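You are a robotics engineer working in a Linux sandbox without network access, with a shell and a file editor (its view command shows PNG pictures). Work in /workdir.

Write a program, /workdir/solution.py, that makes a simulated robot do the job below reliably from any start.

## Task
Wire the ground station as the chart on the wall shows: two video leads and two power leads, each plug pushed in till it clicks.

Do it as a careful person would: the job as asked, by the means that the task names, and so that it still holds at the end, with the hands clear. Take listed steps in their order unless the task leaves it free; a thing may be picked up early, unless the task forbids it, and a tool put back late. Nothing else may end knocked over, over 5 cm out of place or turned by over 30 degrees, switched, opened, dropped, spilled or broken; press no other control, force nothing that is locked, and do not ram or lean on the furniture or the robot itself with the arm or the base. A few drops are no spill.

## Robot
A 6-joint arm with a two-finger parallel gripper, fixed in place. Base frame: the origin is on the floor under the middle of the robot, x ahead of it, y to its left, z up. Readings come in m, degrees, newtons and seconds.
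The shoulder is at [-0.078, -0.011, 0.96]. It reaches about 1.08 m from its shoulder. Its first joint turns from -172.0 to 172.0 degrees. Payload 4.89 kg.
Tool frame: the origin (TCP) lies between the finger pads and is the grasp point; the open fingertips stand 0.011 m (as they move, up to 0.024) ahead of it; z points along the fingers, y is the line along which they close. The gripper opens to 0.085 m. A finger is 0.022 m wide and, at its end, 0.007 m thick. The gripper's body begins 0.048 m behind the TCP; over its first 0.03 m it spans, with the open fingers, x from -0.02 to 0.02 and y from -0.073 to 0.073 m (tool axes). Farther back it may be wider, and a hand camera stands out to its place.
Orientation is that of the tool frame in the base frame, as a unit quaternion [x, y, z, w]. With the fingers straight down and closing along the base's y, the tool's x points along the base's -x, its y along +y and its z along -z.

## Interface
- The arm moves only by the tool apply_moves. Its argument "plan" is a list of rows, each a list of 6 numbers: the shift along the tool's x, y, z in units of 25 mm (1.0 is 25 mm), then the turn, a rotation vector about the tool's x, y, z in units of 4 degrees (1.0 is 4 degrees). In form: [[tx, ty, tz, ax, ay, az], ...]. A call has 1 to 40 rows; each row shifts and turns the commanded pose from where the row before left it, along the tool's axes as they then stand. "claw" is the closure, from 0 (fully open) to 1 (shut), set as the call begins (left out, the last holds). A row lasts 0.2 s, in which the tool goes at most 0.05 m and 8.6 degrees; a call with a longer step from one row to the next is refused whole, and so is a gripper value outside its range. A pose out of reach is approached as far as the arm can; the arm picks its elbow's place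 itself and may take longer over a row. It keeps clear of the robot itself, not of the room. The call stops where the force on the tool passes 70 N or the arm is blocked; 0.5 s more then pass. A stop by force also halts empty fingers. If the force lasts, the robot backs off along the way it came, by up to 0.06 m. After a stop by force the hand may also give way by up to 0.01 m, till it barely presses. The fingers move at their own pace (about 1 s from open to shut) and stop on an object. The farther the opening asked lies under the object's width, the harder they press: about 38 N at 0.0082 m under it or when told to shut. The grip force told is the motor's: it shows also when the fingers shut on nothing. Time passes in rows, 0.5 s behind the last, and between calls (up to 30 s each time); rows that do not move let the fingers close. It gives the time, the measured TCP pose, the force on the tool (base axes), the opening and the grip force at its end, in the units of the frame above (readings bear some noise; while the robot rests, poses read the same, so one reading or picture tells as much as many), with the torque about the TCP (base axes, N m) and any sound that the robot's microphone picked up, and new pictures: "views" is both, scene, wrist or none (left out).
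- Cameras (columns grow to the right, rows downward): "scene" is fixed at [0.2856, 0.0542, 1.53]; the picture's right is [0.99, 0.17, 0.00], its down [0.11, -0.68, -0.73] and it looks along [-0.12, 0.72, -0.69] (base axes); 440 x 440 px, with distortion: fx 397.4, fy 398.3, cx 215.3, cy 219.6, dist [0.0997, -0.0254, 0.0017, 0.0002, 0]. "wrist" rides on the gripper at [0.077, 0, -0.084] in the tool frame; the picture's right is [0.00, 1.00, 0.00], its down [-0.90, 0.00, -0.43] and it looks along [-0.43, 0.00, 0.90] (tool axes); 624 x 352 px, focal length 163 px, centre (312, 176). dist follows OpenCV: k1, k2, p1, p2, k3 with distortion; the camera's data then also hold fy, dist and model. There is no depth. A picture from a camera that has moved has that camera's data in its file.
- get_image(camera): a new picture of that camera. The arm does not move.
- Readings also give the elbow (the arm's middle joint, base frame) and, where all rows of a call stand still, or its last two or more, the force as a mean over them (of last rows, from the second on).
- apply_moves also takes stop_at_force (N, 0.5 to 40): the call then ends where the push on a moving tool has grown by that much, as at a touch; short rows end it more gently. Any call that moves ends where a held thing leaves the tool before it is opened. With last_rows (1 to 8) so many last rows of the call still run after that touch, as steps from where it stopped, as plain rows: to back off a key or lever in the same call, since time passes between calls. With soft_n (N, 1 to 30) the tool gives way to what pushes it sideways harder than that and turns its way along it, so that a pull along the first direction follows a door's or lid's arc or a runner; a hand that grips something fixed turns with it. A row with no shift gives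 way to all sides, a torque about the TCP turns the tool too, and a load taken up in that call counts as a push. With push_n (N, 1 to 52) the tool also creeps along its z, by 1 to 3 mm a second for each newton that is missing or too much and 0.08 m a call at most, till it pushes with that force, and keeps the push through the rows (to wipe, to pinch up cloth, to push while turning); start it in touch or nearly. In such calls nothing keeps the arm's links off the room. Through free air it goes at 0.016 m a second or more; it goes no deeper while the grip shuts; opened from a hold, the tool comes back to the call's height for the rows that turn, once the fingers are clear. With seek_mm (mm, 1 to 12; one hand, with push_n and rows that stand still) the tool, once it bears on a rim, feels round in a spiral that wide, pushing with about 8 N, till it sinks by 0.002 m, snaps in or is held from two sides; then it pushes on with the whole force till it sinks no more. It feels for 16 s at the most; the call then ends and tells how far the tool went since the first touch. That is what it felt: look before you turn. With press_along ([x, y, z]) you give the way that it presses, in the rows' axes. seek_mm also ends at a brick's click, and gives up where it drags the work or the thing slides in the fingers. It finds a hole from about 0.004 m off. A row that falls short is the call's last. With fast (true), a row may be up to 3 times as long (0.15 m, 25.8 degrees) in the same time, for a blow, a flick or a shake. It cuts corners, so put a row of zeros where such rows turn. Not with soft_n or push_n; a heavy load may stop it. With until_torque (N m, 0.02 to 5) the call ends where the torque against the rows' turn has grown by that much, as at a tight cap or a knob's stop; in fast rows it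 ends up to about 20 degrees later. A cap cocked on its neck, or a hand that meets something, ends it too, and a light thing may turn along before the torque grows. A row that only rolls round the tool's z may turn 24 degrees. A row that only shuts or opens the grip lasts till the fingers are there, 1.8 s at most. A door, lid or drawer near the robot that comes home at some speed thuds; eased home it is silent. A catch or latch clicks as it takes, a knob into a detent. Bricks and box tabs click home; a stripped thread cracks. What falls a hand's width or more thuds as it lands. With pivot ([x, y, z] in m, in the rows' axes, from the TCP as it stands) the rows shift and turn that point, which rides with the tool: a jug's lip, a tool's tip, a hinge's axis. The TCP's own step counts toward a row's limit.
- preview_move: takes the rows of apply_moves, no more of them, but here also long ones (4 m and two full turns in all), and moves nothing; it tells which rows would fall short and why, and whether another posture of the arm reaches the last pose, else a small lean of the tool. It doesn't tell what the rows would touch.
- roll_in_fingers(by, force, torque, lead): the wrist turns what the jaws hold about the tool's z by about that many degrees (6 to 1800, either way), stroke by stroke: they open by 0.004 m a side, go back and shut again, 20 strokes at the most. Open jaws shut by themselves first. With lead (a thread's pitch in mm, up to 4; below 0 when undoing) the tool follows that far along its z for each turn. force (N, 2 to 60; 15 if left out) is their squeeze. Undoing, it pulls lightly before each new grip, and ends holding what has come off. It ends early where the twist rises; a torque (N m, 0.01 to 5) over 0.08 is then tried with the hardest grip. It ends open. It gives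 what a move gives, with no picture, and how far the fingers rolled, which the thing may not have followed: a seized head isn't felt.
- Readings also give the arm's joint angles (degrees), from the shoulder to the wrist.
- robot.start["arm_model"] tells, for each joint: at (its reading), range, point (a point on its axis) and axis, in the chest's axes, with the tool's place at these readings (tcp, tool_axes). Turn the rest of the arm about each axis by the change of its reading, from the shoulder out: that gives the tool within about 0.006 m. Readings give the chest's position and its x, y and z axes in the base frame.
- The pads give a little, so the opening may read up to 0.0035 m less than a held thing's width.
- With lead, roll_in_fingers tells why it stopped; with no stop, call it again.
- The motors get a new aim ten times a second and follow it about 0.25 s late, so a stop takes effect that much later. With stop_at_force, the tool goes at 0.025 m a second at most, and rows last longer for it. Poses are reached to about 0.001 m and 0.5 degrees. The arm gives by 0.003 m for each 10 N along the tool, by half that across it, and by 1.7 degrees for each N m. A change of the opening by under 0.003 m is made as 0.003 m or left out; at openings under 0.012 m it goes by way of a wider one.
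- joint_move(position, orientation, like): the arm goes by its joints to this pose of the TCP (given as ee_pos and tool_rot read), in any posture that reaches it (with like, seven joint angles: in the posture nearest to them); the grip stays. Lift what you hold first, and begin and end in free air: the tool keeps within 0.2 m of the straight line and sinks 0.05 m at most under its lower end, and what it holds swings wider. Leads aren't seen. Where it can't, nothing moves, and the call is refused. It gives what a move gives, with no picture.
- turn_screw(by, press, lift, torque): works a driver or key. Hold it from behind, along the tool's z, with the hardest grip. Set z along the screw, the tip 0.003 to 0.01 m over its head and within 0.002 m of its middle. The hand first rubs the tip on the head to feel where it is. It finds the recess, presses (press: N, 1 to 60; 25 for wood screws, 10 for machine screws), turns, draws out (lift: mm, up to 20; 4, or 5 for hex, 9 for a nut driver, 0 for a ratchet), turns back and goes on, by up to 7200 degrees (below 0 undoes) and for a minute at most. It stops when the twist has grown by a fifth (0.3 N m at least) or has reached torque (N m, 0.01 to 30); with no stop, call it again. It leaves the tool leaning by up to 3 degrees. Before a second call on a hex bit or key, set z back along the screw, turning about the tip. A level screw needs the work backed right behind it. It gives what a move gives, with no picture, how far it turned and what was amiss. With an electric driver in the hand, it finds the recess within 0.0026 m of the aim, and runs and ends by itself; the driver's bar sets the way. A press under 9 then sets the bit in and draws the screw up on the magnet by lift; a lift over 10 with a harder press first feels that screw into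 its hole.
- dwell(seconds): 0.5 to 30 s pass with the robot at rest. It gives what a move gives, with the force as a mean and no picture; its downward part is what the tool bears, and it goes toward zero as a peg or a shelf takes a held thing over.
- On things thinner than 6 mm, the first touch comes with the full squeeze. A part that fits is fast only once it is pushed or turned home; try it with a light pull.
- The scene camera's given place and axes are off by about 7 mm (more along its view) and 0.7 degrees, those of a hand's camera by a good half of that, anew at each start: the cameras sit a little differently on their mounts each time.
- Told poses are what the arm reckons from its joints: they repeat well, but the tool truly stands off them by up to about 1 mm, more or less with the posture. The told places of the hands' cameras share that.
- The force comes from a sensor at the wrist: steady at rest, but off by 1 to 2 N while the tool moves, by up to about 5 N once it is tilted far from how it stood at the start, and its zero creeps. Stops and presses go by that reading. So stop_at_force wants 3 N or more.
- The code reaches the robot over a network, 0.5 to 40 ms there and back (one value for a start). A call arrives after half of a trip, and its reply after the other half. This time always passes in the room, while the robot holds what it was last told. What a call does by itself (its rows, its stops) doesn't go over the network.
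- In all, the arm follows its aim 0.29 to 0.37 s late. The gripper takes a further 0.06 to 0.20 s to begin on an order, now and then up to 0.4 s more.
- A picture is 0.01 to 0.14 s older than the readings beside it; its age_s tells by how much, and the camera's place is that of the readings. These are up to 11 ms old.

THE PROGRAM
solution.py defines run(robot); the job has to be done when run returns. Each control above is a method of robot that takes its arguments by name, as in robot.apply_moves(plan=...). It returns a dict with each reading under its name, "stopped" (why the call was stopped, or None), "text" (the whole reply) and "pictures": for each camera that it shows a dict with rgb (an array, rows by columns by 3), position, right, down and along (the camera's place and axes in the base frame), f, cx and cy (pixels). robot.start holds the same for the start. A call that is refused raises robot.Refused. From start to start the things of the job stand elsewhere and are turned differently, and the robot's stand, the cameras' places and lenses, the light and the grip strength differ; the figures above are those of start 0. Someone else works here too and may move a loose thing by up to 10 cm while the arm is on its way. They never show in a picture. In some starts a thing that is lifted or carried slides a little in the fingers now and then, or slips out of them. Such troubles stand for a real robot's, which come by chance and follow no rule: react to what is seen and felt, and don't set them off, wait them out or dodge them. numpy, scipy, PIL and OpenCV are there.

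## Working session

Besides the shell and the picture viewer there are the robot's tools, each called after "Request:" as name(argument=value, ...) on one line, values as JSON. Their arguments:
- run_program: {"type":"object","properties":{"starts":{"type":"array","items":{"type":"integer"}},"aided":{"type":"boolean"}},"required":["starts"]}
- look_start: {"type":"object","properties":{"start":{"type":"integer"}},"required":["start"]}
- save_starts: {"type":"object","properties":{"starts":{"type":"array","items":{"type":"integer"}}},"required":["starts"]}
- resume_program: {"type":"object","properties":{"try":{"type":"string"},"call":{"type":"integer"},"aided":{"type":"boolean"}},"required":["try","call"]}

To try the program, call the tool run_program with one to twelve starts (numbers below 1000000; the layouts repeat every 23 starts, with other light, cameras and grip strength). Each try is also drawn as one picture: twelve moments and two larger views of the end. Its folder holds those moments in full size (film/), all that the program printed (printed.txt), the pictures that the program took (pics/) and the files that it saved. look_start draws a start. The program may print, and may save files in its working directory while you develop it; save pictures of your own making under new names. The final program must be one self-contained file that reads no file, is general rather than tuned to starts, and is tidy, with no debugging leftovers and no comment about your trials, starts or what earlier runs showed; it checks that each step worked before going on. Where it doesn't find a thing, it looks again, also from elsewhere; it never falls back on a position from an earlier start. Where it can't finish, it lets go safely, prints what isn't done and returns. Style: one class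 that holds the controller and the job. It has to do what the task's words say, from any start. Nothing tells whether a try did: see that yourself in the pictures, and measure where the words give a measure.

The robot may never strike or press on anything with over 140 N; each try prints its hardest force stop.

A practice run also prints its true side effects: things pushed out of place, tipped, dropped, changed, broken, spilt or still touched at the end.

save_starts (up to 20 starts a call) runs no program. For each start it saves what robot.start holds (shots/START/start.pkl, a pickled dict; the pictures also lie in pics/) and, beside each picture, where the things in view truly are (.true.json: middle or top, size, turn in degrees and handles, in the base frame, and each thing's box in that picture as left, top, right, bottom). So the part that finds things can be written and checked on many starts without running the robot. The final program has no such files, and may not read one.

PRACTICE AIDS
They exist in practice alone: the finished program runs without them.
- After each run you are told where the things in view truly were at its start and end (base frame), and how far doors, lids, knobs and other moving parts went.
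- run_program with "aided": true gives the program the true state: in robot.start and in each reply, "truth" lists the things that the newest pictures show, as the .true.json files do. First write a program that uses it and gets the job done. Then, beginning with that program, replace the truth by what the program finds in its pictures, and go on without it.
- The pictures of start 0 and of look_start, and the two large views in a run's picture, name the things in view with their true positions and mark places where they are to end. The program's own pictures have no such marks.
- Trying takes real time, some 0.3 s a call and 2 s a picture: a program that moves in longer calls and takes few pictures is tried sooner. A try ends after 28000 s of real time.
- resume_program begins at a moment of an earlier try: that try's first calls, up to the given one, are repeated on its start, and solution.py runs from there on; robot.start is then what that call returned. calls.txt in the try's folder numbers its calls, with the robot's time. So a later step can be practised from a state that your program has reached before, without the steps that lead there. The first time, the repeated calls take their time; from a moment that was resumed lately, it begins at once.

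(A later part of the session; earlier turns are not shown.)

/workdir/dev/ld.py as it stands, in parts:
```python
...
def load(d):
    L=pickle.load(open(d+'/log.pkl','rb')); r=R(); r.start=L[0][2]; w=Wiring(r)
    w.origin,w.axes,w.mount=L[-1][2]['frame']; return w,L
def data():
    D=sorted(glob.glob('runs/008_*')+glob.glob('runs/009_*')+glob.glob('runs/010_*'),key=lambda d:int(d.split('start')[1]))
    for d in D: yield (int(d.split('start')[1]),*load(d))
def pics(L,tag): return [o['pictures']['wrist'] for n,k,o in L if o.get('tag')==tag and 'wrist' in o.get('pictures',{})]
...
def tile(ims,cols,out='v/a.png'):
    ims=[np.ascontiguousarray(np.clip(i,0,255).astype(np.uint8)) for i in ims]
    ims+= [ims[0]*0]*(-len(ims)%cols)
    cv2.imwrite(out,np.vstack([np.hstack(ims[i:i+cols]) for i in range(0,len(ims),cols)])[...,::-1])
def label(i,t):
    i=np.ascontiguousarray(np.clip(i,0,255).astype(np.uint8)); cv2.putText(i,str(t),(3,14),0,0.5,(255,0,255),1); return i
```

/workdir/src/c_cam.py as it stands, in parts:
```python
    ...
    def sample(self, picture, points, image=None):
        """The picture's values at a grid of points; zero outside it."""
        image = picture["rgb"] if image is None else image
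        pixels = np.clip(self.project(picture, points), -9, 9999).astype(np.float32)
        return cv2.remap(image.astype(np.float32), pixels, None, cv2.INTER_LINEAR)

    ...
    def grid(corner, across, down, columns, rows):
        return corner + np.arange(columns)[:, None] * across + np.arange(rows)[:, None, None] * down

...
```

```bash
cd /workdir && cat src/e_plugs.py src/f_hand.py src/g_job.py
```

```text
    # ---- seeing the leads

    def tints(self, rgb, ground):
        """How far each pixel has each lead's colour, judged against a grey ground."""
        ratio = (rgb + 2) / (ground + 2)
        chroma = ratio - ratio.mean(-1, keepdims=True)
        size = np.linalg.norm(chroma, axis=-1) + 1e-6
        maps = {"white": self.ramp(ratio.min(-1), 1.03, 1.3) * self.ramp(size, 0.34, 0.24)}
        for colour, tint in self.TINTS.items():
            tint = np.array(tint) - np.mean(tint)
            share = chroma @ tint / np.linalg.norm(tint)
            maps[colour] = np.clip(share / np.linalg.norm(tint), 0, 1.2) * self.ramp(share / size, 0.88, 0.95)
        return maps

    def table_maps(self, picture, points):
        """The leads' colours on a grid over the table, and where that grid shows the table."""
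        rgb = self.sample(picture, points)
        pitch = np.linalg.norm(points[0, 1] - points[0, 0])
        ground = cv2.medianBlur(rgb.astype(np.uint8), int(0.025 / pitch) * 2 + 1).astype(np.float32)
        lit = ground.min(-1) > 35
        ratio = ground / np.median(ground[lit], 0) if lit.any() else ground
        table = (ratio.min(-1) > 0.4) & (np.ptp(ratio, axis=-1) < 0.25 * ratio.max(-1)) & (rgb.max(-1) > 22)
        return {colour: tint * table for colour, tint in self.tints(rgb, ground).items()}, table

    def outline(self, eye, points, plug, blur):
        """A soft silhouette of a plug (x, y, z, heading, pitch), seen from an eye against points."""
        axes = Rotation.from_euler("xz", [plug[4], plug[3]], degrees=True).as_matrix()
        rays = (points - eye) @ axes
        start = (eye - plug[:3]) @ axes
        heights = np.linspace(-0.0045, 0.0045, 5).reshape(-1, 1, 1)
        reach = (heights - start[2]) / rays[..., 2]
        x, y = start[0] + reach * rays[..., 0], start[1] + reach * rays[..., 1]
        side, end = np.abs(x) - 0.0045, np.abs(y) - 0.012
        body = np.hypot(np.maximum(side, 0), np.maximum(end, 0)) + np.minimum(np.maximum(side, end), 0) - 0.002
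        radius = np.interp(y, [-0.0245, -0.0235, -0.014], [0.002, 0.0028, 0.0045])
        tail = np.maximum(np.hypot(x, heights) - radius, y)
        return 0.5 - 0.5 * np.tanh(np.minimum(body, tail).min(0) / blur)

    def fit_plug(self, picture, colour, guess, headings=()):
        """Fits a lying plug near a guess. Returns its pose and how well it matches, 0 to 1."""
        points = self.grid(guess[:3] - [0.055, 0.055, 0], X * 0.001, Y * 0.001, 111, 111)
        maps, table = self.table_maps(picture, points)
        inner = np.s_[17:-17, 17:-17]
        points, seen = points[inner], maps.pop(colour)[inner]
        weight = table[inner] * np.clip(1 - 2 * sum(maps.values())[inner], 0, 1)
        weight = weight * self.ramp(np.linalg.norm(points - guess[:3], axis=-1), 0.038, 0.032)
        eye = self.camera(picture)[0]
        blur = 0.007 * np.linalg.norm(eye - guess[:3])

        def misfit(values):
            model = self.outline(eye, points, np.r_[values[:2], guess[2], values[2], guess[4]], blur)
            gain = (model * seen * weight).sum() / ((model * model * weight).sum() + 1e-6)
            return ((gain * model - seen) * weight).ravel()

        first = min(([*guess[:2], heading] for heading in [guess[3], *headings]),
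                    key=lambda values: np.square(misfit(values)).sum())
        fit = least_squares(misfit, first, x_scale=[0.001, 0.001, 3], ftol=1e-3, xtol=None, max_nfev=15)
        plug = np.r_[fit.x[:2], guess[2], (fit.x[2] + 180) % 360 - 180, guess[4]]
        near = self.outline(eye, points, plug, 0.006) * weight
        model = self.outline(eye, points, plug, blur)
        spread = np.cov(model.ravel(), seen.ravel(), aweights=np.sqrt(near).ravel() + 1e-9)
        strength = self.ramp(spread[0, 1] / (spread[0, 0] + 1e-9), 0.15, 0.4)
        return plug, strength * spread[0, 1] / np.sqrt(spread[0, 0] * spread[1, 1] + 1e-12)

    def loose_plugs(self, picture, colour):
        """The plugs of one colour that lie on the table, the best match first."""
        points = self.grid(np.array([-0.26, -0.36, self.LYING]), X * 0.002, Y * 0.002, 460, 172)
        blobs = cv2.GaussianBlur(self.table_maps(picture, points)[0][colour], (0, 0), 2.5)
        found = []
        for column, row in self.peaks(blobs, 9, 0.5 * blobs.max() + 0.02, 6):
            guess = np.r_[points[row, column], 0, 0]
            plug = self.fit_plug(picture, colour, guess, range(20, 360, 20))[0]
            found.append(self.fit_plug(picture, colour, plug, [plug[3] + 180]))
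        plugs = []
        for plug, match in sorted(found, key=lambda entry: -entry[1]):
            note('   cand',colour,(plug*[1000,1000,1000,1,1]).round(),round(match,2))
            if match > 0.8 and all(np.linalg.norm(plug[:2] - other[:2]) > 0.011 for other in plugs):
                plugs.append(plug)
        return plugs

    # ---- handling plugs

    def survey(self, colour, count):
        """The lead's loose plugs from left to right, looked for from several places."""
        self.move(self.place * [1, 1, 0] + Z * max(self.place[2], 0.11), claw=self.AJAR)
        plugs = []
        for place in ([0.22, -0.13, 0.27], [0.02, -0.11, 0.2], [0.45, -0.11, 0.2], [0.22, -0.22, 0.25]):
            for plug in self.loose_plugs(self.look(place, 0, 0), colour):
                if all(np.linalg.norm(plug[:2] - other[:2]) > 0.011 for other in plugs):
                    plugs.append(plug)
            if len(plugs) >= count:
                break
        if not plugs:
            raise self.Trouble(f"no loose {colour} plug was found")
        return sorted(plugs[:count], key=lambda plug: plug[0])

    def grip_pose(self, plug):
        turn = self.attitude(plug[3], self.TILT)
        tips = plug[:3] - 0.002 * self.way(plug[3]) - 0.0028 * Z
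        return tips - 0.024 * turn[:, 2], turn

    def pick(self, colour, plug):
        """Takes a lying plug by its sides and lifts it."""
        for _ in range(3):
            above = self.grip_pose(plug)[0] + 0.05 * Z
            self.move(above + 0.03 * Z, self.attitude(plug[3], self.TILT))
            picture = self.look(above, plug[3], self.TILT)
            guess = plug
            plug, match = self.fit_plug(picture, colour, guess, [guess[3] + 180])
            note('   close',colour,(plug*[1000,1000,1000,1,1]).round(1),round(match,2))
            if match < 0.75:
                raise self.Trouble(f"the {colour} plug is not where it was")
            if np.linalg.norm(plug[:2] - guess[:2]) < 0.008 and self.way(plug[3]) @ self.way(guess[3]) > 0.98:
                break
        place, turn = self.grip_pose(plug)
        self.move(place + 0.016 * Z, turn, step=0.02)
        if not self.move(place, turn, step=0.005, stop_at_force=6) and self.place[2] > place[2] + 0.004:
            raise self.Trouble(f"something is in the way of the {colour} plug")
        self.move(self.place, claw=1, rest=2, views="wrist")
        if not 0.0105 < self.reading["gripper_width"] < 0.015:
            raise self.Trouble(f"the {colour} plug was not gripped")
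        self.held = (plug[:3] - self.place) @ self.turn * [1, 0, 1]
        self.move(self.place + 0.04 * Z, step=0.015)

    def carry(self, place, heading=0, **options):
        """Takes the middle of the held plug to a place."""
        turn = self.attitude(heading, self.TILT)
        free = self.move(place - turn @ self.held, turn, **{"step": 0.025, **options})
        if self.reading["gripper_width"] < 0.009:
            self.held = None
            raise self.Trouble("the plug slipped out of the fingers")
        return free

    @property
    def plug_place(self):
        return self.place + self.turn @ self.held

    def let_go(self):
        self.held = None
        self.move(self.place, claw=self.AJAR, rest=2)
        self.move(self.place + 0.02 * Z - 0.02 * self.turn[:, 2], step=0.015)

    def lay(self, x, y):
        """Drags the held plug's lead along the front of the table and lays the plug down."""
        start = self.plug_place
        if abs(x - start[0]) > 0.3:
            side = np.sign(x - start[0])
            self.carry([start[0] + 0.1 * side, -0.2, 0.04], -40 * side)
            self.carry([x - 0.05 * side, -0.22, 0.04], -40 * side)
        self.carry([x, y, 0.04], views="wrist")
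        self.carry([x, y, self.LYING + 0.012])
        self.carry([x, y, self.LYING + 0.0005], step=0.004, stop_at_force=5)
        self.let_go()

    def insert(self, colour, socket):
        """Pushes the held plug into a socket till it clicks."""
        pin = self.PINS[colour]
        mouth = self.SOCKETS[socket] - (0.014 + pin) * Y
        self.carry(mouth - 0.06 * Y + 0.02 * Z, views="wrist")
        for rise in (0, 0.003, -0.003, 0.006, -0.006):
            aim = mouth + rise * Z
            self.carry(aim - 0.007 * Y, step=0.015)
            self.carry(aim - 0.004 * Y, rest=1, views="wrist")
            note('   aim err',((self.plug_place-aim)*1000).round(1))
            self.carry(aim + 0.007 * Y, step=0.002, stop_at_force=12)
            note('   depth',((self.plug_place-mouth)*1000).round(1))
            if (self.plug_place - mouth)[1] > 0.003:
                break
            self.carry(aim - 0.005 * Y, step=0.005)
        else:
            raise self.Trouble(f"the {colour} plug does not enter its socket")
        for force in (24, 32, 40):
            self.carry(self.plug_place + (pin + force / 3000 - (self.plug_place - mouth)[1]) * Y, step=0.002,
                       stop_at_force=force, views="wrist")
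            note('   depth',((self.plug_place-mouth)*1000).round(1))
            if "snap" in str(self.reading.get("heard")):
                self.plugged.add(socket)
                self.let_go()
                return
        raise self.Trouble(f"the {colour} plug did not click")

    # ---- the job

    def put_back(self):
        if self.held is not None:
            self.carry(self.plug_place - 0.03 * Y, step=0.005)
            self.lay(self.plug_place[0], -0.11)

    def set_aside(self, colour, middle):
        """Lays a lead with its plugs about a place on the table, clear of the other leads' ways."""
        for _ in range(7):
            try:
                plugs = self.survey(colour, 2)
                shifts = [middle + side - plug[0] for plug, side in zip(plugs, (-0.025, 0.025))]
                wanted = [k for k, shift in enumerate(shifts) if abs(shift) > 0.05]
                if not wanted:
                    return
                k = wanted[-1] if sum(shifts) > 0 else wanted[0]
                self.pick(colour, plugs[k])
                self.lay(plugs[k][0] + shifts[k], -0.1)
            except self.Trouble as trouble:
                note('TROUBLE',trouble)
                self.put_back()

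    def connect(self, colour):
        for _ in range(7):
            sockets = [socket for socket in self.wiring[colour] if socket not in self.plugged]
            if not sockets:
                return
            try:
                plugs = self.survey(colour, len(sockets))
                k = -1 if np.mean(self.SOCKETS[sockets, 0]) > np.mean(plugs, 0)[0] else 0
                self.pick(colour, plugs[k])
                self.insert(colour, sockets[k])
            except self.Trouble as trouble:
                note('TROUBLE',trouble)
                self.put_back()

    def run(self):
        self.find_station()
        self.read_chart()
        first, second, third, fourth = sorted(self.wiring, key=self.wiring.get)
        for colour, middle in ((first, -0.15), (third, 0.41), (fourth, 0.57)):
            self.set_aside(colour, middle)
        for colour in (second, first, third, fourth):
            self.connect(colour)
        self.look([0.22, -0.13, 0.2], 0, 15, claw=0)
        print(sorted(self.plugged))
```

```bash
cd /workdir && cat src/d_station.py src/d_tchart.py; cat dev/dbg.py dev/build.sh dev/r.py dev/sv.py dev/ld.py dev/mont.py
```

```text
    # ---- finding the station

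    def device_patches(self, rgb, least):
        """Masks of the largest patches in the receiver's blue and in the battery's orange."""
        r, g, b = np.log(cv2.GaussianBlur(rgb.astype(np.float32), (0, 0), 0.7) + 6).transpose(2, 0, 1)
        found = []
        for mask in ((b - r > 0.38) & (b - g > 0.12), (r - g > 0.63) & (g - b > 0.43) & (r > 4.3)):
            mask = cv2.morphologyEx(mask.astype(np.uint8), cv2.MORPH_CLOSE, np.ones((7, 7)))
            _, labels, stats, _ = cv2.connectedComponentsWithStats(mask)
            found.append([labels == k for k in np.argsort(-stats[1:, 4])[:3] + 1 if stats[k, 4] > least])
        return found

    def pose_from_pair(self, picture, pixels, left, span):
        """The station's pose, given the pixels of its point `left` and of one `span` to the right."""
        rays = self.rays(picture, pixels)
        if rays[:, 2].max() > -0.1:
            return None
        rays = rays / -rays[:, 2:]
        ends = self.camera(picture)[0] + rays * span / np.linalg.norm(rays[1] - rays[0])
        ends = ends @ self.axes.T + self.origin
        yaw = np.arctan2(*(ends[1] - ends[0])[1::-1])
        return np.r_[ends[0] - Rotation.from_rotvec(Z * yaw).apply(left), yaw]

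    def rough_poses(self, picture):
        """Poses that suit a blue and an orange box. The lowest is first: the chart looks alike."""
        found = []
        for masks in itertools.product(*self.device_patches(picture["rgb"], 80)):
            middles = [np.argwhere(mask).mean(0)[::-1] for mask in masks]
            pose = self.pose_from_pair(picture, middles, [0.026, 0.025, 0.065], 0.25)
            if pose is None:
                continue
            self.set_station(pose)
            overlap = 0
            for mask, box in zip(masks, (self.RECEIVER, self.BATTERY)):
                corners = self.project(picture, np.array(list(itertools.product(*box))))
                outline = cv2.convexHull(np.clip(corners, -999, 999).astype(np.int32))
                drawn = cv2.fillConvexPoly(np.zeros(mask.shape, np.uint8), outline, 1) > 0
                overlap += (drawn & mask).sum() / (drawn | mask).sum() / 2
            if overlap > 0.25 and self.origin @ self.axes[:, 1] > 0:
                found.append(pose)
        return sorted(found, key=lambda pose: pose[2])

    def ring_scores(self, picture, corner, pitch, columns, rows):
        """How much each point of a grid on the station's face looks like a socket's ring."""
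        half = round(0.013 / pitch)
        points = self.grid(corner - half * pitch * (X + Z), X * pitch, Z * pitch,
                           columns + 2 * half, rows + 2 * half)
        radius = np.hypot(*np.mgrid[-half:half + 1, -half:half + 1]) * pitch
        ring = ((radius < self.RING) & (radius > 0.003)).astype(np.float32)
        blur = 0.005 * np.linalg.norm(self.camera(picture)[0] - points.mean((0, 1))) / pitch
        green = self.sample(picture, points)[..., 1]
        scores = cv2.matchTemplate(green, cv2.GaussianBlur(ring, (0, 0), blur), cv2.TM_CCOEFF_NORMED)
        return scores, points[half:-half, half:-half]

    def match_rings(self, picture):
        """Sets the station's pose by its row of rings. Returns whether the row was there."""
        scores, points = self.ring_scores(picture, np.array([-0.12, 0, -0.05]), 0.0015, 450, 130)
        spots = self.peaks(scores, 9, 0.5, 16)
        pixels = self.project(picture, points[spots[:, 1], spots[:, 0]])
        best, best_score = None, 5.5
        for (a, b), (i, j) in itertools.product(itertools.permutations(range(len(spots)), 2),
                                                ((0, 7), (1, 6), (0, 5), (2, 7))):
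            span = self.SOCKETS[j, 0] - self.SOCKETS[i, 0]
            if abs((spots[b, 0] - spots[a, 0]) * 0.0015 / span - 1) > 0.3:
                continue
            pose = self.pose_from_pair(picture, pixels[[a, b]], self.SOCKETS[i], span)
            if pose is None:
                continue
            sockets = Rotation.from_rotvec(Z * pose[3]).apply(self.SOCKETS) + pose[:3]
            expected = self.project(picture, (sockets - self.origin) @ self.axes)
            misses = np.linalg.norm(expected[:, None] - pixels, axis=2).min(1)
            score = np.exp(-(misses / 2.5) ** 2).sum()
            if score > best_score:
                best, best_score = pose, score
        if best is not None:
            self.set_station(best)
        return best is not None

    def ring_pixel(self, picture, socket, reach):
        """The pixel of the middle of a socket's ring, or None if it is not plainly seen."""
        count = round(2 * reach / 0.0005)
        scores, points = self.ring_scores(picture, socket - reach * (X + Z), 0.0005, count, count)
        if scores.max() < 0.75:
            return None
        middle = points[np.unravel_index(scores.argmax(), scores.shape)]
        angles = np.linspace(0, 2 * np.pi, 48, endpoint=False)
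        basis = np.column_stack([np.cos(angles), np.sin(angles), np.cos(2 * angles), np.sin(2 * angles),
                                 np.ones(48)])
        spokes = (basis[:, :2] @ [X, Z])[:, None] * np.arange(0.006, 0.0135, 0.0001)[:, None]
        for _ in range(3):
            green = self.sample(picture, middle + spokes)[..., 1]
            inside, outside = green[:, :8].mean(1, keepdims=True), green[:, -8:].mean(1, keepdims=True)
            if (inside - outside).min() < 5:
                return None
            rim = self.ramp(green, outside, inside).sum(1) * 0.0001
            fit = np.linalg.lstsq(basis, rim, rcond=None)[0]
            middle = middle + fit[:2] @ [X, Z]
        return self.project(picture, middle) if np.std(rim - basis @ fit) < 0.0002 else None

    def adjust(self, pictures, reach):
        """Fits the station's pose and the hand camera's mount to the rings. Returns how many fit."""
        seen = [(picture, socket, self.ring_pixel(picture, socket, reach))
                for picture in pictures for socket in self.SOCKETS]
        seen = [entry for entry in seen if entry[2] is not None]

        def misfit(values):
            self.set_station(values[:4])
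            self.mount = values[4:]
            errors = [self.project(picture, socket) - pixel for picture, socket, pixel in seen]
            return np.concatenate(errors + [self.mount * [30, 30, 30, 20, 20, 20]])

        first = np.r_[self.origin, np.arctan2(self.axes[1, 0], self.axes[0, 0]), self.mount]
        fit = least_squares(misfit, first, loss="soft_l1", f_scale=0.3, x_scale=0.01)
        return int((np.linalg.norm(misfit(fit.x)[:-6].reshape(-1, 2), axis=1) < 0.6).sum())

    def approach_station(self):
        """Brings the hand camera before the station. Returns a picture that shows its rings."""
        for swing in (0.4, -0.8, 0.4, 0):
            picture = self.robot.get_image(camera="scene")["pictures"]["scene"]
            for place in ([0.22, -0.27, 0.28], [0.22, -0.14, 0.21], [0.22, -0.12, 0.17]):
                poses = self.rough_poses(picture)
                if not poses:
                    break
                self.set_station(poses[0])
                picture = self.look(place, 0, 30, claw=1)
                if self.match_rings(picture):
                    return picture
            self.set_station(np.zeros(4))
            aside = Rotation.from_rotvec(Z * swing).as_matrix()
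            self.move(aside @ self.place * [0.9, 0.9, 1] + 0.03 * Z, aside @ self.turn)
        raise self.Trouble("the station was not found")

    def find_station(self):
        pictures = [self.approach_station()]
        views = [([0.22, -0.11, 0.14], 0, 35), ([0.05, -0.07, 0.1], -35, 30), ([0.11, -0.04, 0.08], 0, 20),
                 ([0.22, -0.08, 0.09], 0, 55), ([0.39, -0.07, 0.1], 35, 30), ([0.33, -0.04, 0.08], 0, 20),
                 ([0.25, -0.04, 0.14], 0, 0), ([0.17, -0.09, 0.11], 20, 40), ([0.3, -0.09, 0.11], -20, 35)]
        for view in views:
            pictures.append(self.look(*view))
            self.adjust(pictures, 0.016 if len(pictures) < 4 else 0.007)
            if len(pictures) >= 7 and self.adjust(pictures, 0.003) >= 24:
                return
        raise self.Trouble("the sockets could not be measured")

    # ---- reading the chart

    def chart_colours(self, picture):
        """The colour of the line that leaves each socket on the chart, or None if it is not in view."""
        rgb = self.sample(picture, self.grid(np.array([-0.15, 0.14, 0.55]), X * 0.001, -Z * 0.001, 750, 400))
        blue, orange = self.device_patches(rgb, 3000)
        if not blue or not orange:
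            return None
        left, right = (np.median(np.nonzero(masks[0])[1]) for masks in (blue, orange))
        panel = (right - left) / 2
        foot = np.flatnonzero(blue[0].sum(1) > 0.4 * panel).max(initial=0)
        strip = rgb[foot + 8:foot + 24]
        if not 80 < panel < 150 or len(strip) < 16:
            return None
        paper = np.median(strip[:, int(left):int(right)], (0, 1))
        maps = self.tints(strip, paper)
        colours = []
        for socket in range(8):
            column = int(left + panel * (socket // 2 + 0.46 * (socket % 2 - 0.5)))
            amounts = {colour: maps[colour][:, max(column - 10, 0):column + 11].sum() / 16 for colour in self.TINTS}
            note('   chart',socket,{k:round(float(v),1) for k,v in amounts.items()})
            colour = max(amounts, key=amounts.get)
            colours.append(colour if amounts[colour] > 1 else "white")
        return colours

    def read_chart(self):
        for place in ([0.22, -0.06, 0.39], [0.17, -0.1, 0.42], [0.27, -0.03, 0.36]):
            colours = self.chart_colours(self.look(place, 0, 70)) or []
            wiring = {colour: [k for k, seen in enumerate(colours) if seen == colour] for colour in self.PINS}
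            if all(len(sockets) == 2 for sockets in wiring.values()):
                self.wiring = wiring
                return
        raise self.Trouble("the chart could not be read")



import pickle, time
def note(*a):
    with open('trace.txt','a') as f: print(*a,file=f)
class Tap:
    """development wrapper: records each call"""
    def __init__(s, r): s.r=r; s.start=r.start; s.Refused=r.Refused; s.log=[('start',{},dict(r.start))]; s.w=None; s.tag=''
    def __getattr__(s, name):
        def f(**kw):
            o=getattr(s.r,name)(**kw); d=dict(o); w=s.w
            d['frame']=(w.origin.copy(),w.axes.copy(),w.mount.copy()); d['tag']=s.tag
            s.log.append((name,kw,d))
            if 'ee_pos' in o:
                p=(np.array(o['ee_pos'])-w.origin)@w.axes*1000; R=w.axes.T@Rotation.from_quat(o['tool_rot']).as_matrix()
                note('  #%d %s t=%.0f p=%s hd=%.1f tilt=%.1f F=%s w=%.1f %s %s %s %s'%(len(s.log)-1,name[:5],o['clock'],np.round(p,1),np.degrees(np.arctan2(-R[1,1],-R[0,1])),np.degrees(np.arcsin(np.clip(-R[2,0],-1,1))),np.round(np.array(o['force'])@w.axes,1),o['gripper_width']*1000,
                      {k:v for k,v in kw.items() if k!='plan'},len(kw.get('plan',[])),o['stopped'] or '',o.get('heard','')))
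            if o.get('pictures') and 'truth' in o and w.held is not None and 'ee_pos' in o:
                P=[x for x in o['truth'] if 'plug' in x['name']]
                if P:
                    x=min(P,key=lambda x:np.linalg.norm(np.array(x['centre'])-o['ee_pos'])); c=(np.array(x['centre'])-w.origin)@w.axes
                    note('      truth',x['name'],(c*1000).round(1),'inhand',((c-p/1000)@R*1000).round(1),'held',(w.held*1000).round(1),x.get('yaw'),x.get('tilt'),x.get('foot_top_z'))
            return o
        return f
    def save(s): pickle.dump(s.log,open('log.pkl','wb'))
np.set_printoptions(suppress=True,linewidth=200)
cd /workdir; cat src/*.py dev/dbg.py $1 > solution.py
def run(robot):
    t=Tap(robot); w=Wiring(t); t.w=w
    try: w.run()
    finally: t.save()
"""montage of the survey pictures of a try: sv.py dir [out]"""
from ld import *
w,L=load(sys.argv[1]); ims=[]
for i,(n,k,o) in enumerate(L):
    if 'wrist' in o.get('pictures',{}) and 'ee_pos' in o and i>9:
        p=(np.array(o['ee_pos'])-w.origin)@w.axes; Rm=Rotation.from_quat(o['tool_rot']).as_matrix()
        if p[2]>0.18 and abs(Rm[2,2])>0.9:
            ims.append(label(w.sample(o['pictures']['wrist'],w.grid(np.array([-0.25,0.04,0.005]),X*.002,-Y*.002,470,200)),i))
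a=int(sys.argv[3]) if len(sys.argv)>3 else 0
tile(ims[a:a+32],4,sys.argv[2] if len(sys.argv)>2 else 'v/a.png')
import sys,pickle,glob,time,importlib; sys.path.insert(0,'/workdir')
import numpy as np, cv2
from solution import *
class R: pass
def load(d):
    L=pickle.load(open(d+'/log.pkl','rb')); r=R(); r.start=L[0][2]; w=Wiring(r)
    w.origin,w.axes,w.mount=L[-1][2]['frame']; return w,L
def data():
    D=sorted(glob.glob('runs/008_*')+glob.glob('runs/009_*')+glob.glob('runs/010_*'),key=lambda d:int(d.split('start')[1]))
    for d in D: yield (int(d.split('start')[1]),*load(d))
def pics(L,tag): return [o['pictures']['wrist'] for n,k,o in L if o.get('tag')==tag and 'wrist' in o.get('pictures',{})]
def truth(w,o):
    out=[]
    for x in o.get('truth',[]):
        if 'plug' in x['name']:
            c=(np.array(x['centre'])-w.origin)@w.axes; hd=(x['yaw']-np.degrees(np.arctan2(w.axes[1,0],w.axes[0,0]))+180)%360-180
            if 'video' in x['name']: c=c-0.002*w.way(hd)
            out.append((x['name'].split()[0],c,hd))
    return out
def tile(ims,cols,out='v/a.png'):
    ims=[np.ascontiguousarray(np.clip(i,0,255).astype(np.uint8)) for i in ims]
    ims+= [ims[0]*0]*(-len(ims)%cols)
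    cv2.imwrite(out,np.vstack([np.hstack(ims[i:i+cols]) for i in range(0,len(ims),cols)])[...,::-1])
def label(i,t):
    i=np.ascontiguousarray(np.clip(i,0,255).astype(np.uint8)); cv2.putText(i,str(t),(3,14),0,0.5,(255,0,255),1); return i
import sys
from PIL import Image, ImageDraw
def mont(files,out,cols=2,scale=1.5,crop=None):
    ims=[Image.open(f).convert('RGB') for f in files]
    if crop: ims=[i.crop(crop) for i in ims]
    ims=[i.resize((int(i.width*scale),int(i.height*scale)),Image.LANCZOS) for i in ims]
    w=max(i.width for i in ims); h=max(i.height for i in ims)
    M=Image.new('RGB',(w*cols,h*((len(ims)+cols-1)//cols)))
    for k,i in enumerate(ims):
        ImageDraw.Draw(i).text((3,3),files[k].split('/')[-1],fill=(255,0,255))
        M.paste(i,(w*(k%cols),h*(k//cols)))
    M.save(out)
if __name__=='__main__':
    crop=None
    a=sys.argv[1:]
    if a[3].startswith('crop='): crop=tuple(int(x) for x in a.pop(3)[5:].split(','))
    mont(a[3:],a[0],int(a[1]),float(a[2]),crop)
```

View /workdir/start0/pics/000_scene.png

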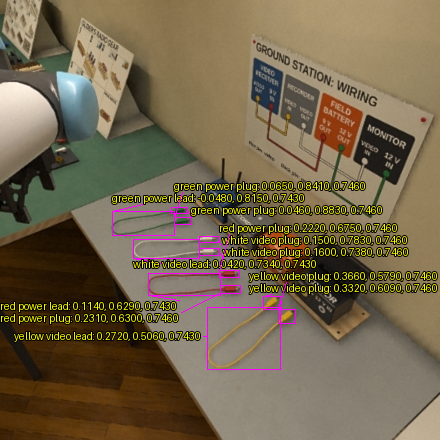

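```bash
cd /workdir && ls v | head -100; ls runs/011_start4 runs/011_start4/film; cat runs/011_start4/printed.txt | head -50
```

```text
a.png
b.png
c.png
m0.png
m1.png
runs/011_start4:
calls.txt
film
film.png
log.pkl
pics
printed.txt
solution.py
trace.txt

runs/011_start4/film:
00_0s.png
01_20s.png
02_57s.png
03_81s.png
04_116s.png
05_147s.png
06_207s.png
07_263s.png
08_381s.png
09_474s.png
10_620s.png
11_674s.png
[3, 5, 6, 7]
```

```bash
cd /workdir && cat > dev/t10.py <<'E'
from ld import *
ims=[]
for k,w,L in data():
    p=pics(L,'over')[0]
    ims.append(label(w.sample(p,w.grid(np.array([-0.1,0.04,0.005]),X*.0015,-Y*.0015,470,260)),k))
tile(ims[:12],3,'v/a.png'); tile(ims[12:],3,'v/b.png')
E
python3 dev/t10.py
```

```text
(no output)
```

View /workdir/v/a.png

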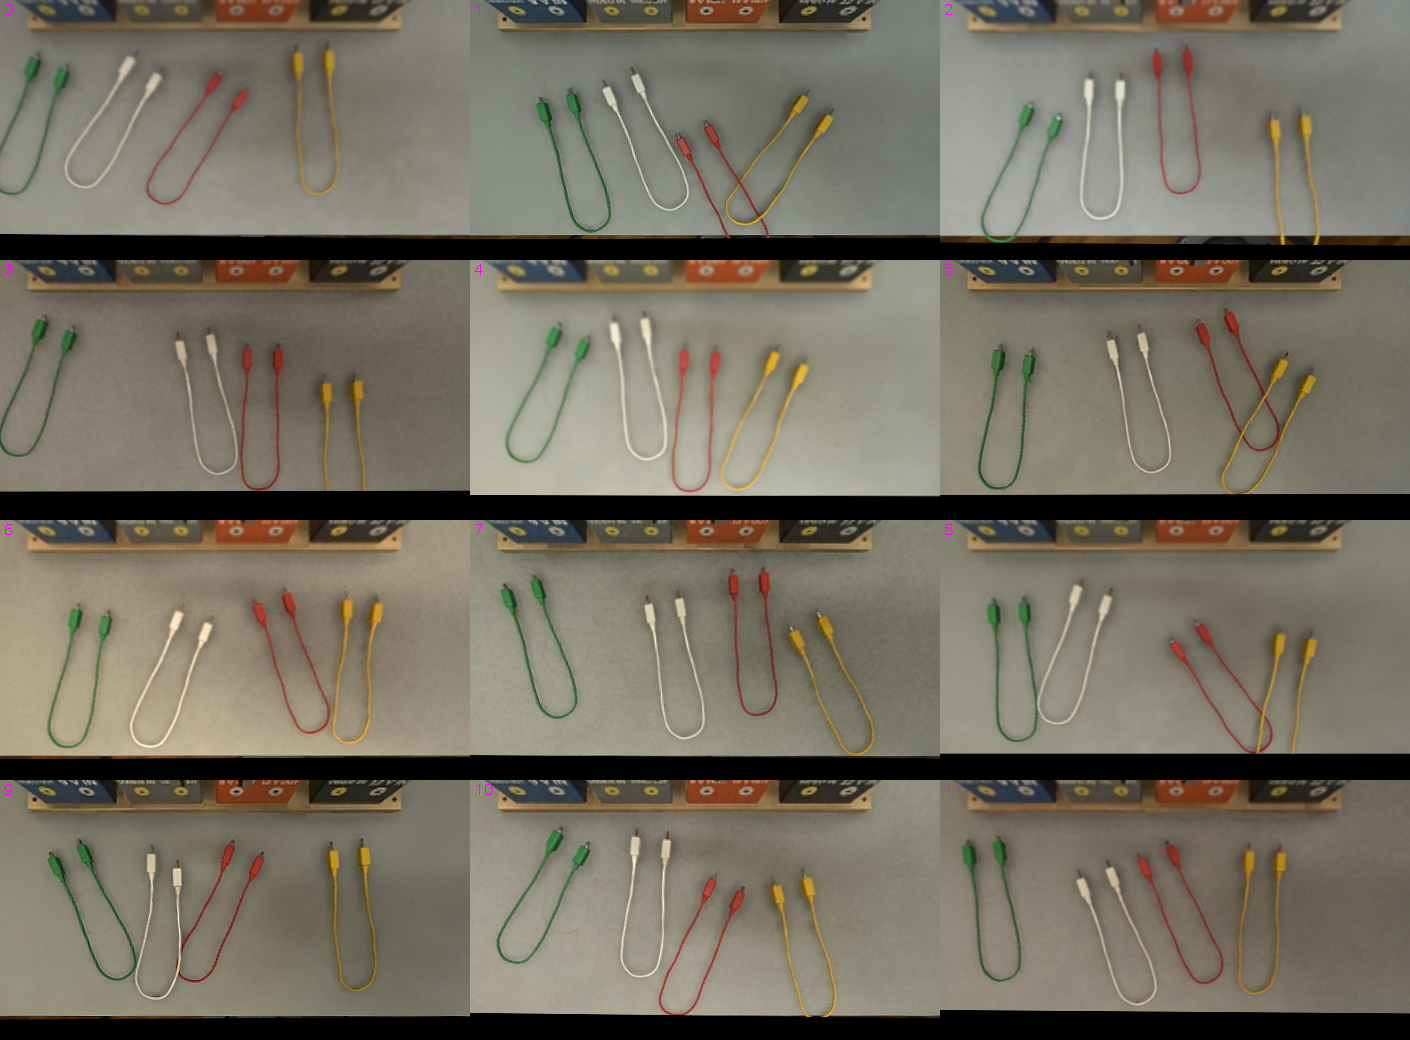

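View /workdir/v/b.png

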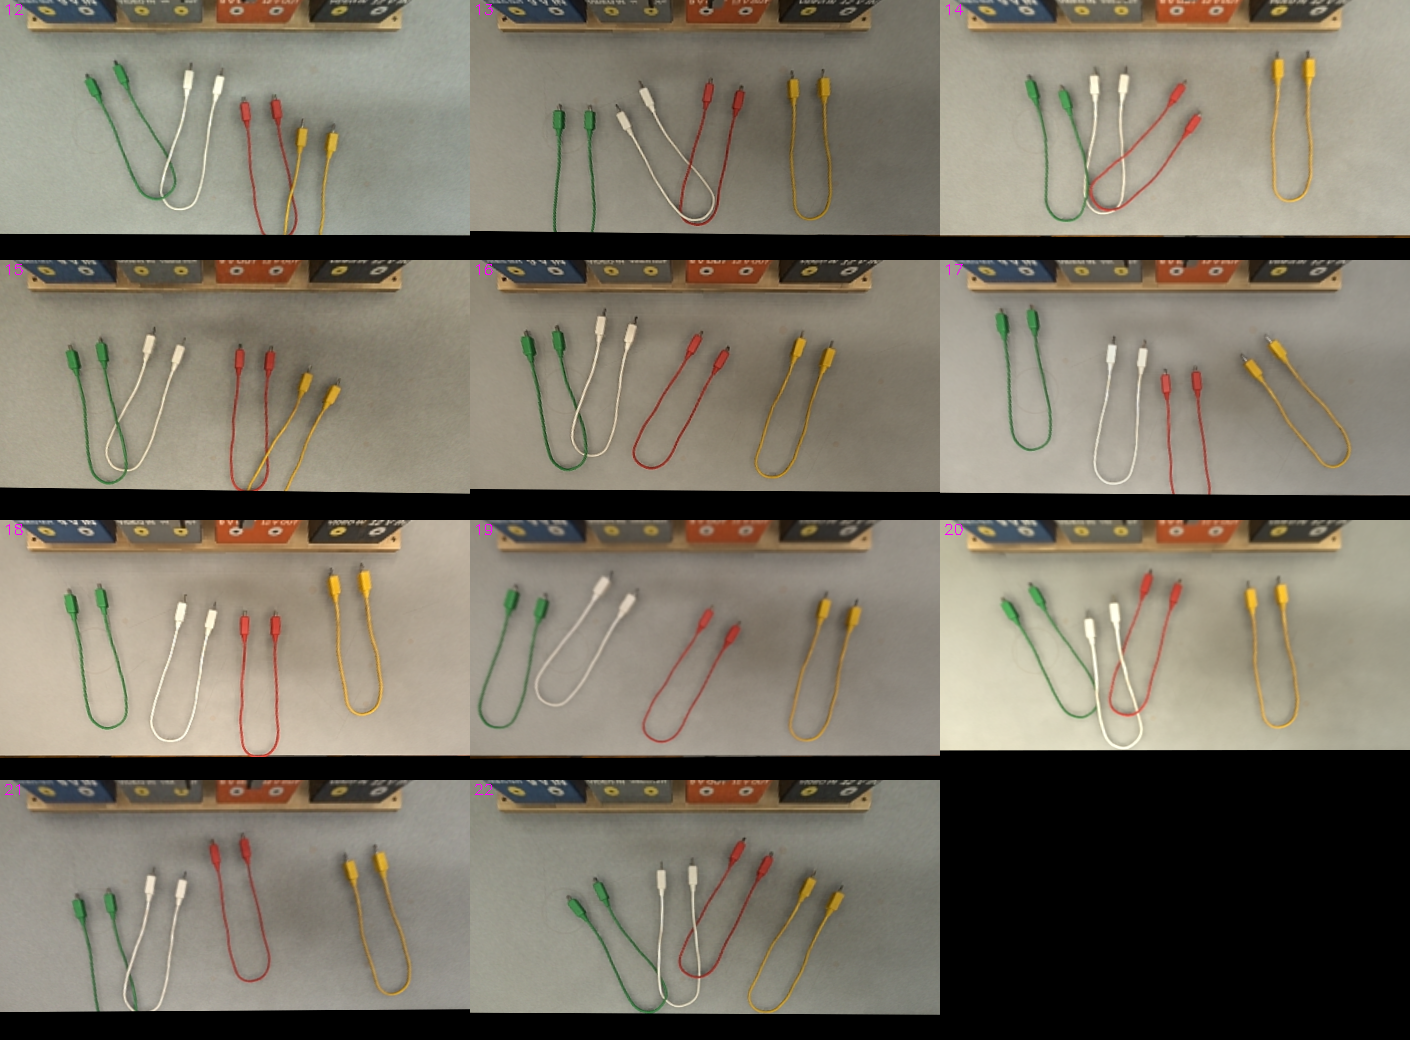

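```bash
cd /workdir && cat dev/e3.py; ls runs/006_start4 runs/006_start4/pics; tail -60 runs/006_start4/solution.py | head -70
```

```text
Z=np.array([0,0,1.])
def run(robot):
    b=Base(robot)
    S0=np.array([0.1256,0.8906,0.786]); yaw=44.95; n=np.array([np.cos(np.radians(yaw)),np.sin(np.radians(yaw)),0]); u=np.cross(n,Z)
    S=[S0+u*s/1000 for s in (0,52,125,177,250,302,385,437)]
    T=12
    W=lambda s,d,h: S0+u*s-n*d+Z*(h-0.046)
    def over():
        b.go(W(0.22,0.15,0.22),tool(yaw,0),views='both',claw=0.7)
        P=[t for t in b.o['truth'] if 'plug' in t['name']]
        for t in P: print('   ',t['name'],np.round([(t['centre']-S0)@u,-(t['centre']-S0)@n,t['centre'][2]-.74],3),t['yaw']+90-yaw,t['tilt'])
        return P
    def pick(t):
        py=t['yaw']+90; R=tool(py,T); d=np.array([np.cos(np.radians(py)),np.sin(np.radians(py)),0]); c=np.array(t['centre']); c[2]=0.7465
        video='video' in t['name']; c=c-(0.002 if video else 0)*d
        tip=c-0.002*d; tip[2]=0.74+0.001+0.011*np.sin(np.radians(T)); g=tip-R[:,2]*0.024
        b.go(g+Z*0.05,R,views='wrist',claw=0.7)
        b.go(g,step=0.01,still=1)
        b.go(g,claw=1,views='wrist')
        ih=b.R.T@(c+(0.028 if video else 0.024)*d-b.p)
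        b.go(g+Z*0.05,step=0.01)
        return ih
    def insert(ih,k):
        R=tool(yaw,T); h=S[k]-R@ih
        b.go(h-n*0.03+Z*0.03,R,step=0.015)
        b.go(h-n*0.01,step=0.015,views='wrist')
        b.go(h+n*0.024,step=0.003,stop_at_force=24); print('heard',b.o.get('heard'),(b.p-h)@n)
        b.go(b.p-n*0.001,claw=0.7,still=2)
        b.go(b.p+Z*0.06-n*0.02)
    def get(P,name,f): return f([t for t in P if t['name'].startswith(name) and t['centre'][2]<0.775],key=lambda t:t['centre']@u)
    P=over()
    ih=pick(get(P,'yellow',min)); b.go(W(0.3,0.12,0.12),tool(yaw,T),step=0.015); b.go(W(0.05,0.1,0.12),step=0.015,views='both'); insert(ih,0)
    P=over()
    ih=pick(get(P,'yellow',min)); b.go(b.cp+Z*0.03,tool(yaw,T),step=0.015); insert(ih,2)
    P=over()
    ih=pick(get(P,'red',min)); b.go(W(0.3,0.2,0.25),tool(yaw,T),step=0.015,views='both');  b.go(W(0.4,0.2,0.45),step=0.015,views='both'); b.go(b.cp,still=10,views='both')
    b.go(W(0.55,0.12,0.45),step=0.015,views='both');b.go(b.cp,still=10,views='both'); b.go(W(0.55,0.12,0.38),step=0.01,views='both'); b.go(W(0.55,0.3,0.25),step=0.01,views='both'); b.go(W(0.48,0.3,0.12),step=0.01,views='both');  b.go(W(0.48,0.12,0.03),step=0.01,views='both'); b.go(b.cp,claw=0.7); b.go(b.cp+Z*0.05)
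    P=over()
    b.save()
runs/006_start4:
calls.txt
film
film.png
log.pkl
pics
printed.txt
solution.py

runs/006_start4/pics:
000_scene.json
000_scene.png
000_wrist.json
000_wrist.png
001_scene.json
001_scene.png
001_wrist.json
001_wrist.png
002_wrist.json
002_wrist.png
004_wrist.json
004_wrist.png
008_scene.json
008_scene.png
008_wrist.json
008_wrist.png
010_wrist.json
010_wrist.png
015_scene.json
015_scene.png
015_wrist.json
015_wrist.png
016_wrist.json
016_wrist.png
019_wrist.json
019_wrist.png
024_wrist.json
024_wrist.png
029_scene.json
029_scene.png
029_wrist.json
029_wrist.png
030_wrist.json
030_wrist.png
032_wrist.json
032_wrist.png
035_scene.json
035_scene.png
035_wrist.json
035_wrist.png
036_scene.json
036_scene.png
036_wrist.json
036_wrist.png
037_scene.json
037_scene.png
037_wrist.json
037_wrist.png
038_scene.json
038_scene.png
038_wrist.json
038_wrist.png
039_scene.json
039_scene.png
039_wrist.json
039_wrist.png
040_scene.json
040_scene.png
040_wrist.json
040_wrist.png
041_scene.json
041_scene.png
041_wrist.json
041_wrist.png
042_scene.json
042_scene.png
042_wrist.json
042_wrist.png
043_scene.json
043_scene.png
043_wrist.json
043_wrist.png
046_scene.json
046_scene.png
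046_wrist.json
046_wrist.png
        rv=Rot.from_matrix(R0.T@R).as_rotvec()
        n=int(max(1,np.ceil(np.linalg.norm(p-p0)/step),np.ceil(np.degrees(np.linalg.norm(rv))/ang)))
        out=[]
        for k in range(n):
            Rk=R0@Rot.from_rotvec(rv*k/n).as_matrix()
            out.append([*(Rk.T@(p-p0)/n/0.025),*(np.degrees(rv)/n/4)])
        return [[float(x) for x in r] for r in out]
    def go(s,p,R=None,step=0.03,ang=7,still=0,**kw):
        R=s.cR if R is None else R; p=np.array(p,float)
        o=s.take(s.r.apply_moves(plan=s.rows(p,R,step,ang)+[[0]*6]*still,**kw))
        s.cp,s.cR=p.copy(),R.copy()
        if o['stopped']: s.cp,s.cR=s.p.copy(),s.R.copy()
        print('go',np.round(p,4),'err mm',np.round((s.p-p)*1000,1),'deg',np.round(np.degrees(Rot.from_matrix(s.R@R.T).as_rotvec()),2),'F',o['force'],'w',o['gripper_width'],o['finger_force'],o['stopped'],o.get('sound'),o['joint angles'],o['clock'])
        s.log.append(o)
        return o
    def save(s,name='log.pkl'):
        pickle.dump([dict(o) for o in s.log],open(name,'wb'))
def tool(yaw,tilt):
    n=np.array([np.cos(np.radians(yaw)),np.sin(np.radians(yaw)),0]); t=np.radians(tilt)
    z=n*np.sin(t)+np.array([0,0,-1])*np.cos(t); x=-n*np.cos(t)+np.array([0,0,-1])*np.sin(t)
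    return np.column_stack([x,np.cross(z,x),z])
Z=np.array([0,0,1.])
def run(robot):
    b=Base(robot)
    S0=np.array([0.1256,0.8906,0.786]); yaw=44.95; n=np.array([np.cos(np.radians(yaw)),np.sin(np.radians(yaw)),0]); u=np.cross(n,Z)
    S=[S0+u*s/1000 for s in (0,52,125,177,250,302,385,437)]
    T=12
    W=lambda s,d,h: S0+u*s-n*d+Z*(h-0.046)
    def over():
        b.go(W(0.22,0.15,0.22),tool(yaw,0),views='both',claw=0.7)
        P=[t for t in b.o['truth'] if 'plug' in t['name']]
        for t in P: print('   ',t['name'],np.round([(t['centre']-S0)@u,-(t['centre']-S0)@n,t['centre'][2]-.74],3),t['yaw']+90-yaw,t['tilt'])
        return P
    def pick(t):
        py=t['yaw']+90; R=tool(py,T); d=np.array([np.cos(np.radians(py)),np.sin(np.radians(py)),0]); c=np.array(t['centre']); c[2]=0.7465
        video='video' in t['name']; c=c-(0.002 if video else 0)*d
        tip=c-0.002*d; tip[2]=0.74+0.001+0.011*np.sin(np.radians(T)); g=tip-R[:,2]*0.024
        b.go(g+Z*0.05,R,views='wrist',claw=0.7)
        b.go(g,step=0.01,still=1)
        b.go(g,claw=1,views='wrist')
        ih=b.R.T@(c+(0.028 if video else 0.024)*d-b.p)
        b.go(g+Z*0.05,step=0.01)
        return ih
    def insert(ih,k):
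        R=tool(yaw,T); h=S[k]-R@ih
        b.go(h-n*0.03+Z*0.03,R,step=0.015)
        b.go(h-n*0.01,step=0.015,views='wrist')
        b.go(h+n*0.024,step=0.003,stop_at_force=24); print('heard',b.o.get('heard'),(b.p-h)@n)
        b.go(b.p-n*0.001,claw=0.7,still=2)
        b.go(b.p+Z*0.06-n*0.02)
    def get(P,name,f): return f([t for t in P if t['name'].startswith(name) and t['centre'][2]<0.775],key=lambda t:t['centre']@u)
    P=over()
    ih=pick(get(P,'yellow',min)); b.go(W(0.3,0.12,0.12),tool(yaw,T),step=0.015); b.go(W(0.05,0.1,0.12),step=0.015,views='both'); insert(ih,0)
    P=over()
    ih=pick(get(P,'yellow',min)); b.go(b.cp+Z*0.03,tool(yaw,T),step=0.015); insert(ih,2)
    P=over()
    ih=pick(get(P,'red',min)); b.go(W(0.3,0.2,0.25),tool(yaw,T),step=0.015,views='both');  b.go(W(0.4,0.2,0.45),step=0.015,views='both'); b.go(b.cp,still=10,views='both')
    b.go(W(0.55,0.12,0.45),step=0.015,views='both');b.go(b.cp,still=10,views='both'); b.go(W(0.55,0.12,0.38),step=0.01,views='both'); b.go(W(0.55,0.3,0.25),step=0.01,views='both'); b.go(W(0.48,0.3,0.12),step=0.01,views='both');  b.go(W(0.48,0.12,0.03),step=0.01,views='both'); b.go(b.cp,claw=0.7); b.go(b.cp+Z*0.05)
    P=over()
    b.save()
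```

View /workdir/runs/006_start4/film.png

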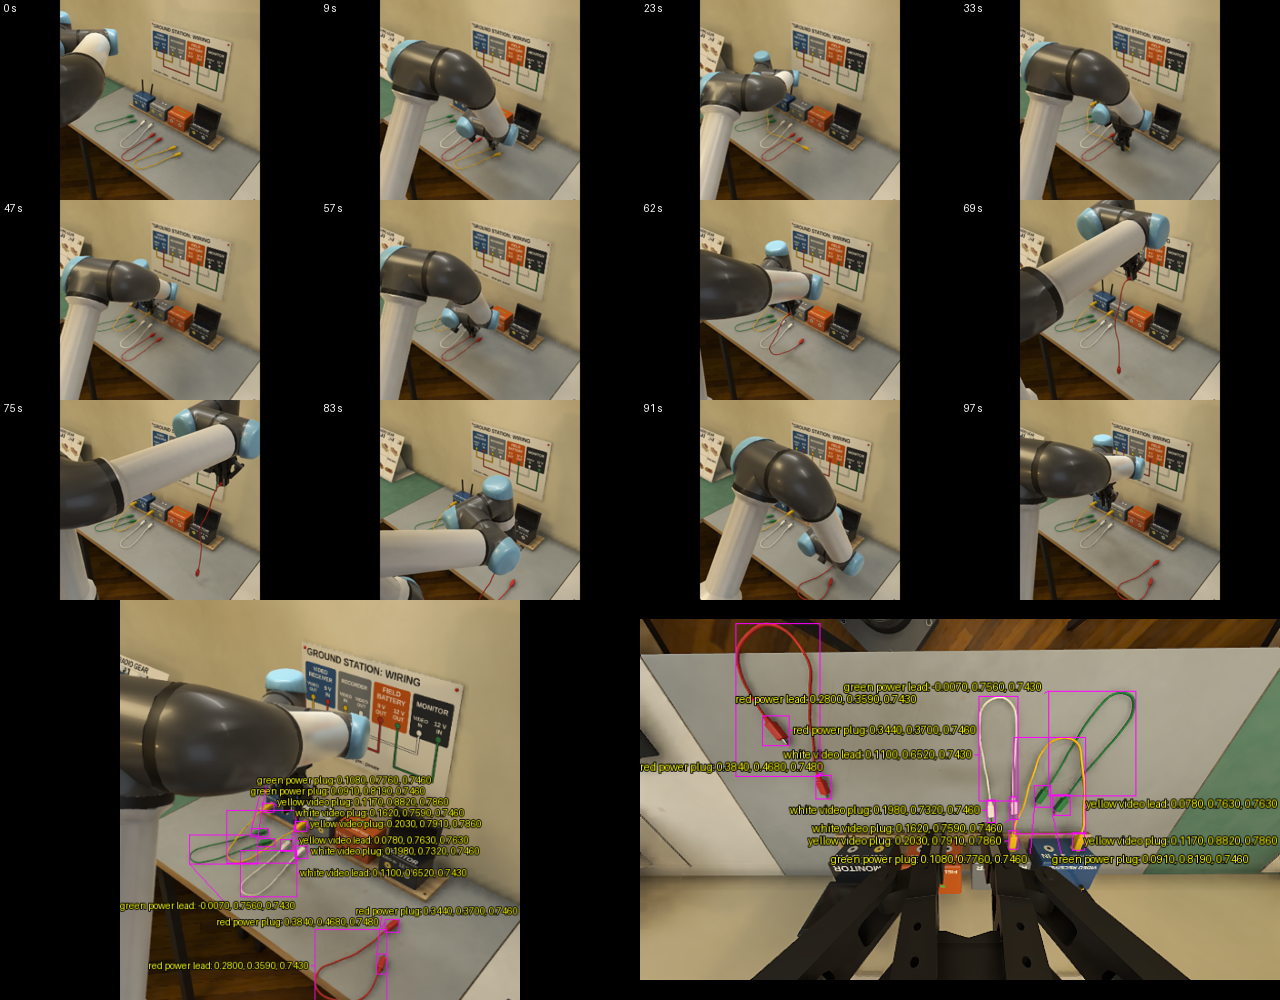

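```bash
cd /workdir && python3 - <<'E'
import pickle,numpy as np
np.set_printoptions(suppress=True,precision=0,linewidth=200)
L=pickle.load(open('runs/006_start4/log.pkl','rb'))
S0=np.array([0.1256,0.8906,0.74]); yaw=44.95; n=np.array([np.cos(np.radians(yaw)),np.sin(np.radians(yaw)),0]); u=np.cross(n,[0,0,1]); A=np.column_stack([u,n,[0,0,1]])
for i,o in enumerate(L[28:],28):
    if o.get('pictures'):
        print(i,o['clock'],(np.array(o['ee_pos'])-S0)@A*1000,[( (np.array(t['centre'])-S0)@A*1000,round(t['yaw']+90-yaw-90),t.get('tilt')) for t in o['truth'] if 'red' in t['name'] and 'plug' in t['name']])
print([t for t in L[-1]['truth'] if 'red' in t['name']])
E
```

```text
28 62.5 [ 300. -203.  248.] [(array([ 301., -196.,  229.]), -91, 90), (array([ 282., -113.,    6.]), -198, 90)]
29 66.2 [ 400. -206.  448.] [(array([ 400., -199.,  428.]), -91, 90), (array([ 443., -337.,   62.]), 93, 13)]
30 69.2 [ 400. -206.  447.] [(array([ 400., -199.,  428.]), -91, 90), (array([ 413., -281.,   48.]), 94, 2)]
31 72.3 [ 551. -127.  449.] [(array([ 552., -121.,  429.]), -91, 90), (array([ 484., -221.,   57.]), 86, 13)]
32 75.2 [ 551. -127.  449.] [(array([ 552., -121.,  429.]), -91, 90), (array([ 536., -190.,   48.]), 92, 3)]
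33 77.4 [ 551. -127.  379.] [(array([ 552., -121.,  359.]), -91, 90), (array([ 538., -198.,   21.]), 95, 29)]
34 82.7 [ 550. -304.  246.] [(array([ 550., -297.,  227.]), -91, 90), (array([ 531., -213.,    6.]), -205, 90)]
35 86.4 [ 480. -302.  116.] [(array([ 480., -295.,   97.]), -91, 90), (array([ 526., -215.,    9.]), -81, 90)]
36 91.4 [ 481. -121.   28.] [(array([ 482., -114.,    9.]), -91, 90), (array([ 523., -213.,    6.]), -69, 90)]
39 96.5 [ 221. -151.  217.] [(array([ 482., -116.,    8.]), -93, 85), (array([ 523., -213.,    6.]), -69, 90)]
[{'name': 'red power lead', 'centre': [0.28, 0.359, 0.743], 'corners': [[0.256, 0.295, 0.741], [0.368, 0.454, 0.75], [0.368, 0.454, 0.75], [0.211, 0.347, 0.742]], 'top_z': 0.751}, {'name': 'red power plug', 'centre': [0.384, 0.468, 0.748], 'size': [0.013, 0.013, 0.048], 'yaw': -48.0, 'tilt': 85, 'foot_top_z': [0.739, 0.756]}, {'name': 'red power plug', 'centre': [0.344, 0.37, 0.746], 'size': [0.013, 0.013, 0.048], 'yaw': -24.0, 'tilt': 90, 'foot_top_z': [0.74, 0.753]}]
```

```bash
cd /workdir && cat > dev/t11.py <<'E'
from ld import *
ims=[]
for k,w,L in data():
    if k in (0,5,9,13):
        p=pics(L,'over')[0]
        ims.append(label(p['rgb'][::-1,::-1],k))
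tile(ims,2,'v/a.png')
E
python3 dev/t11.py
```

```text
(no output)
```

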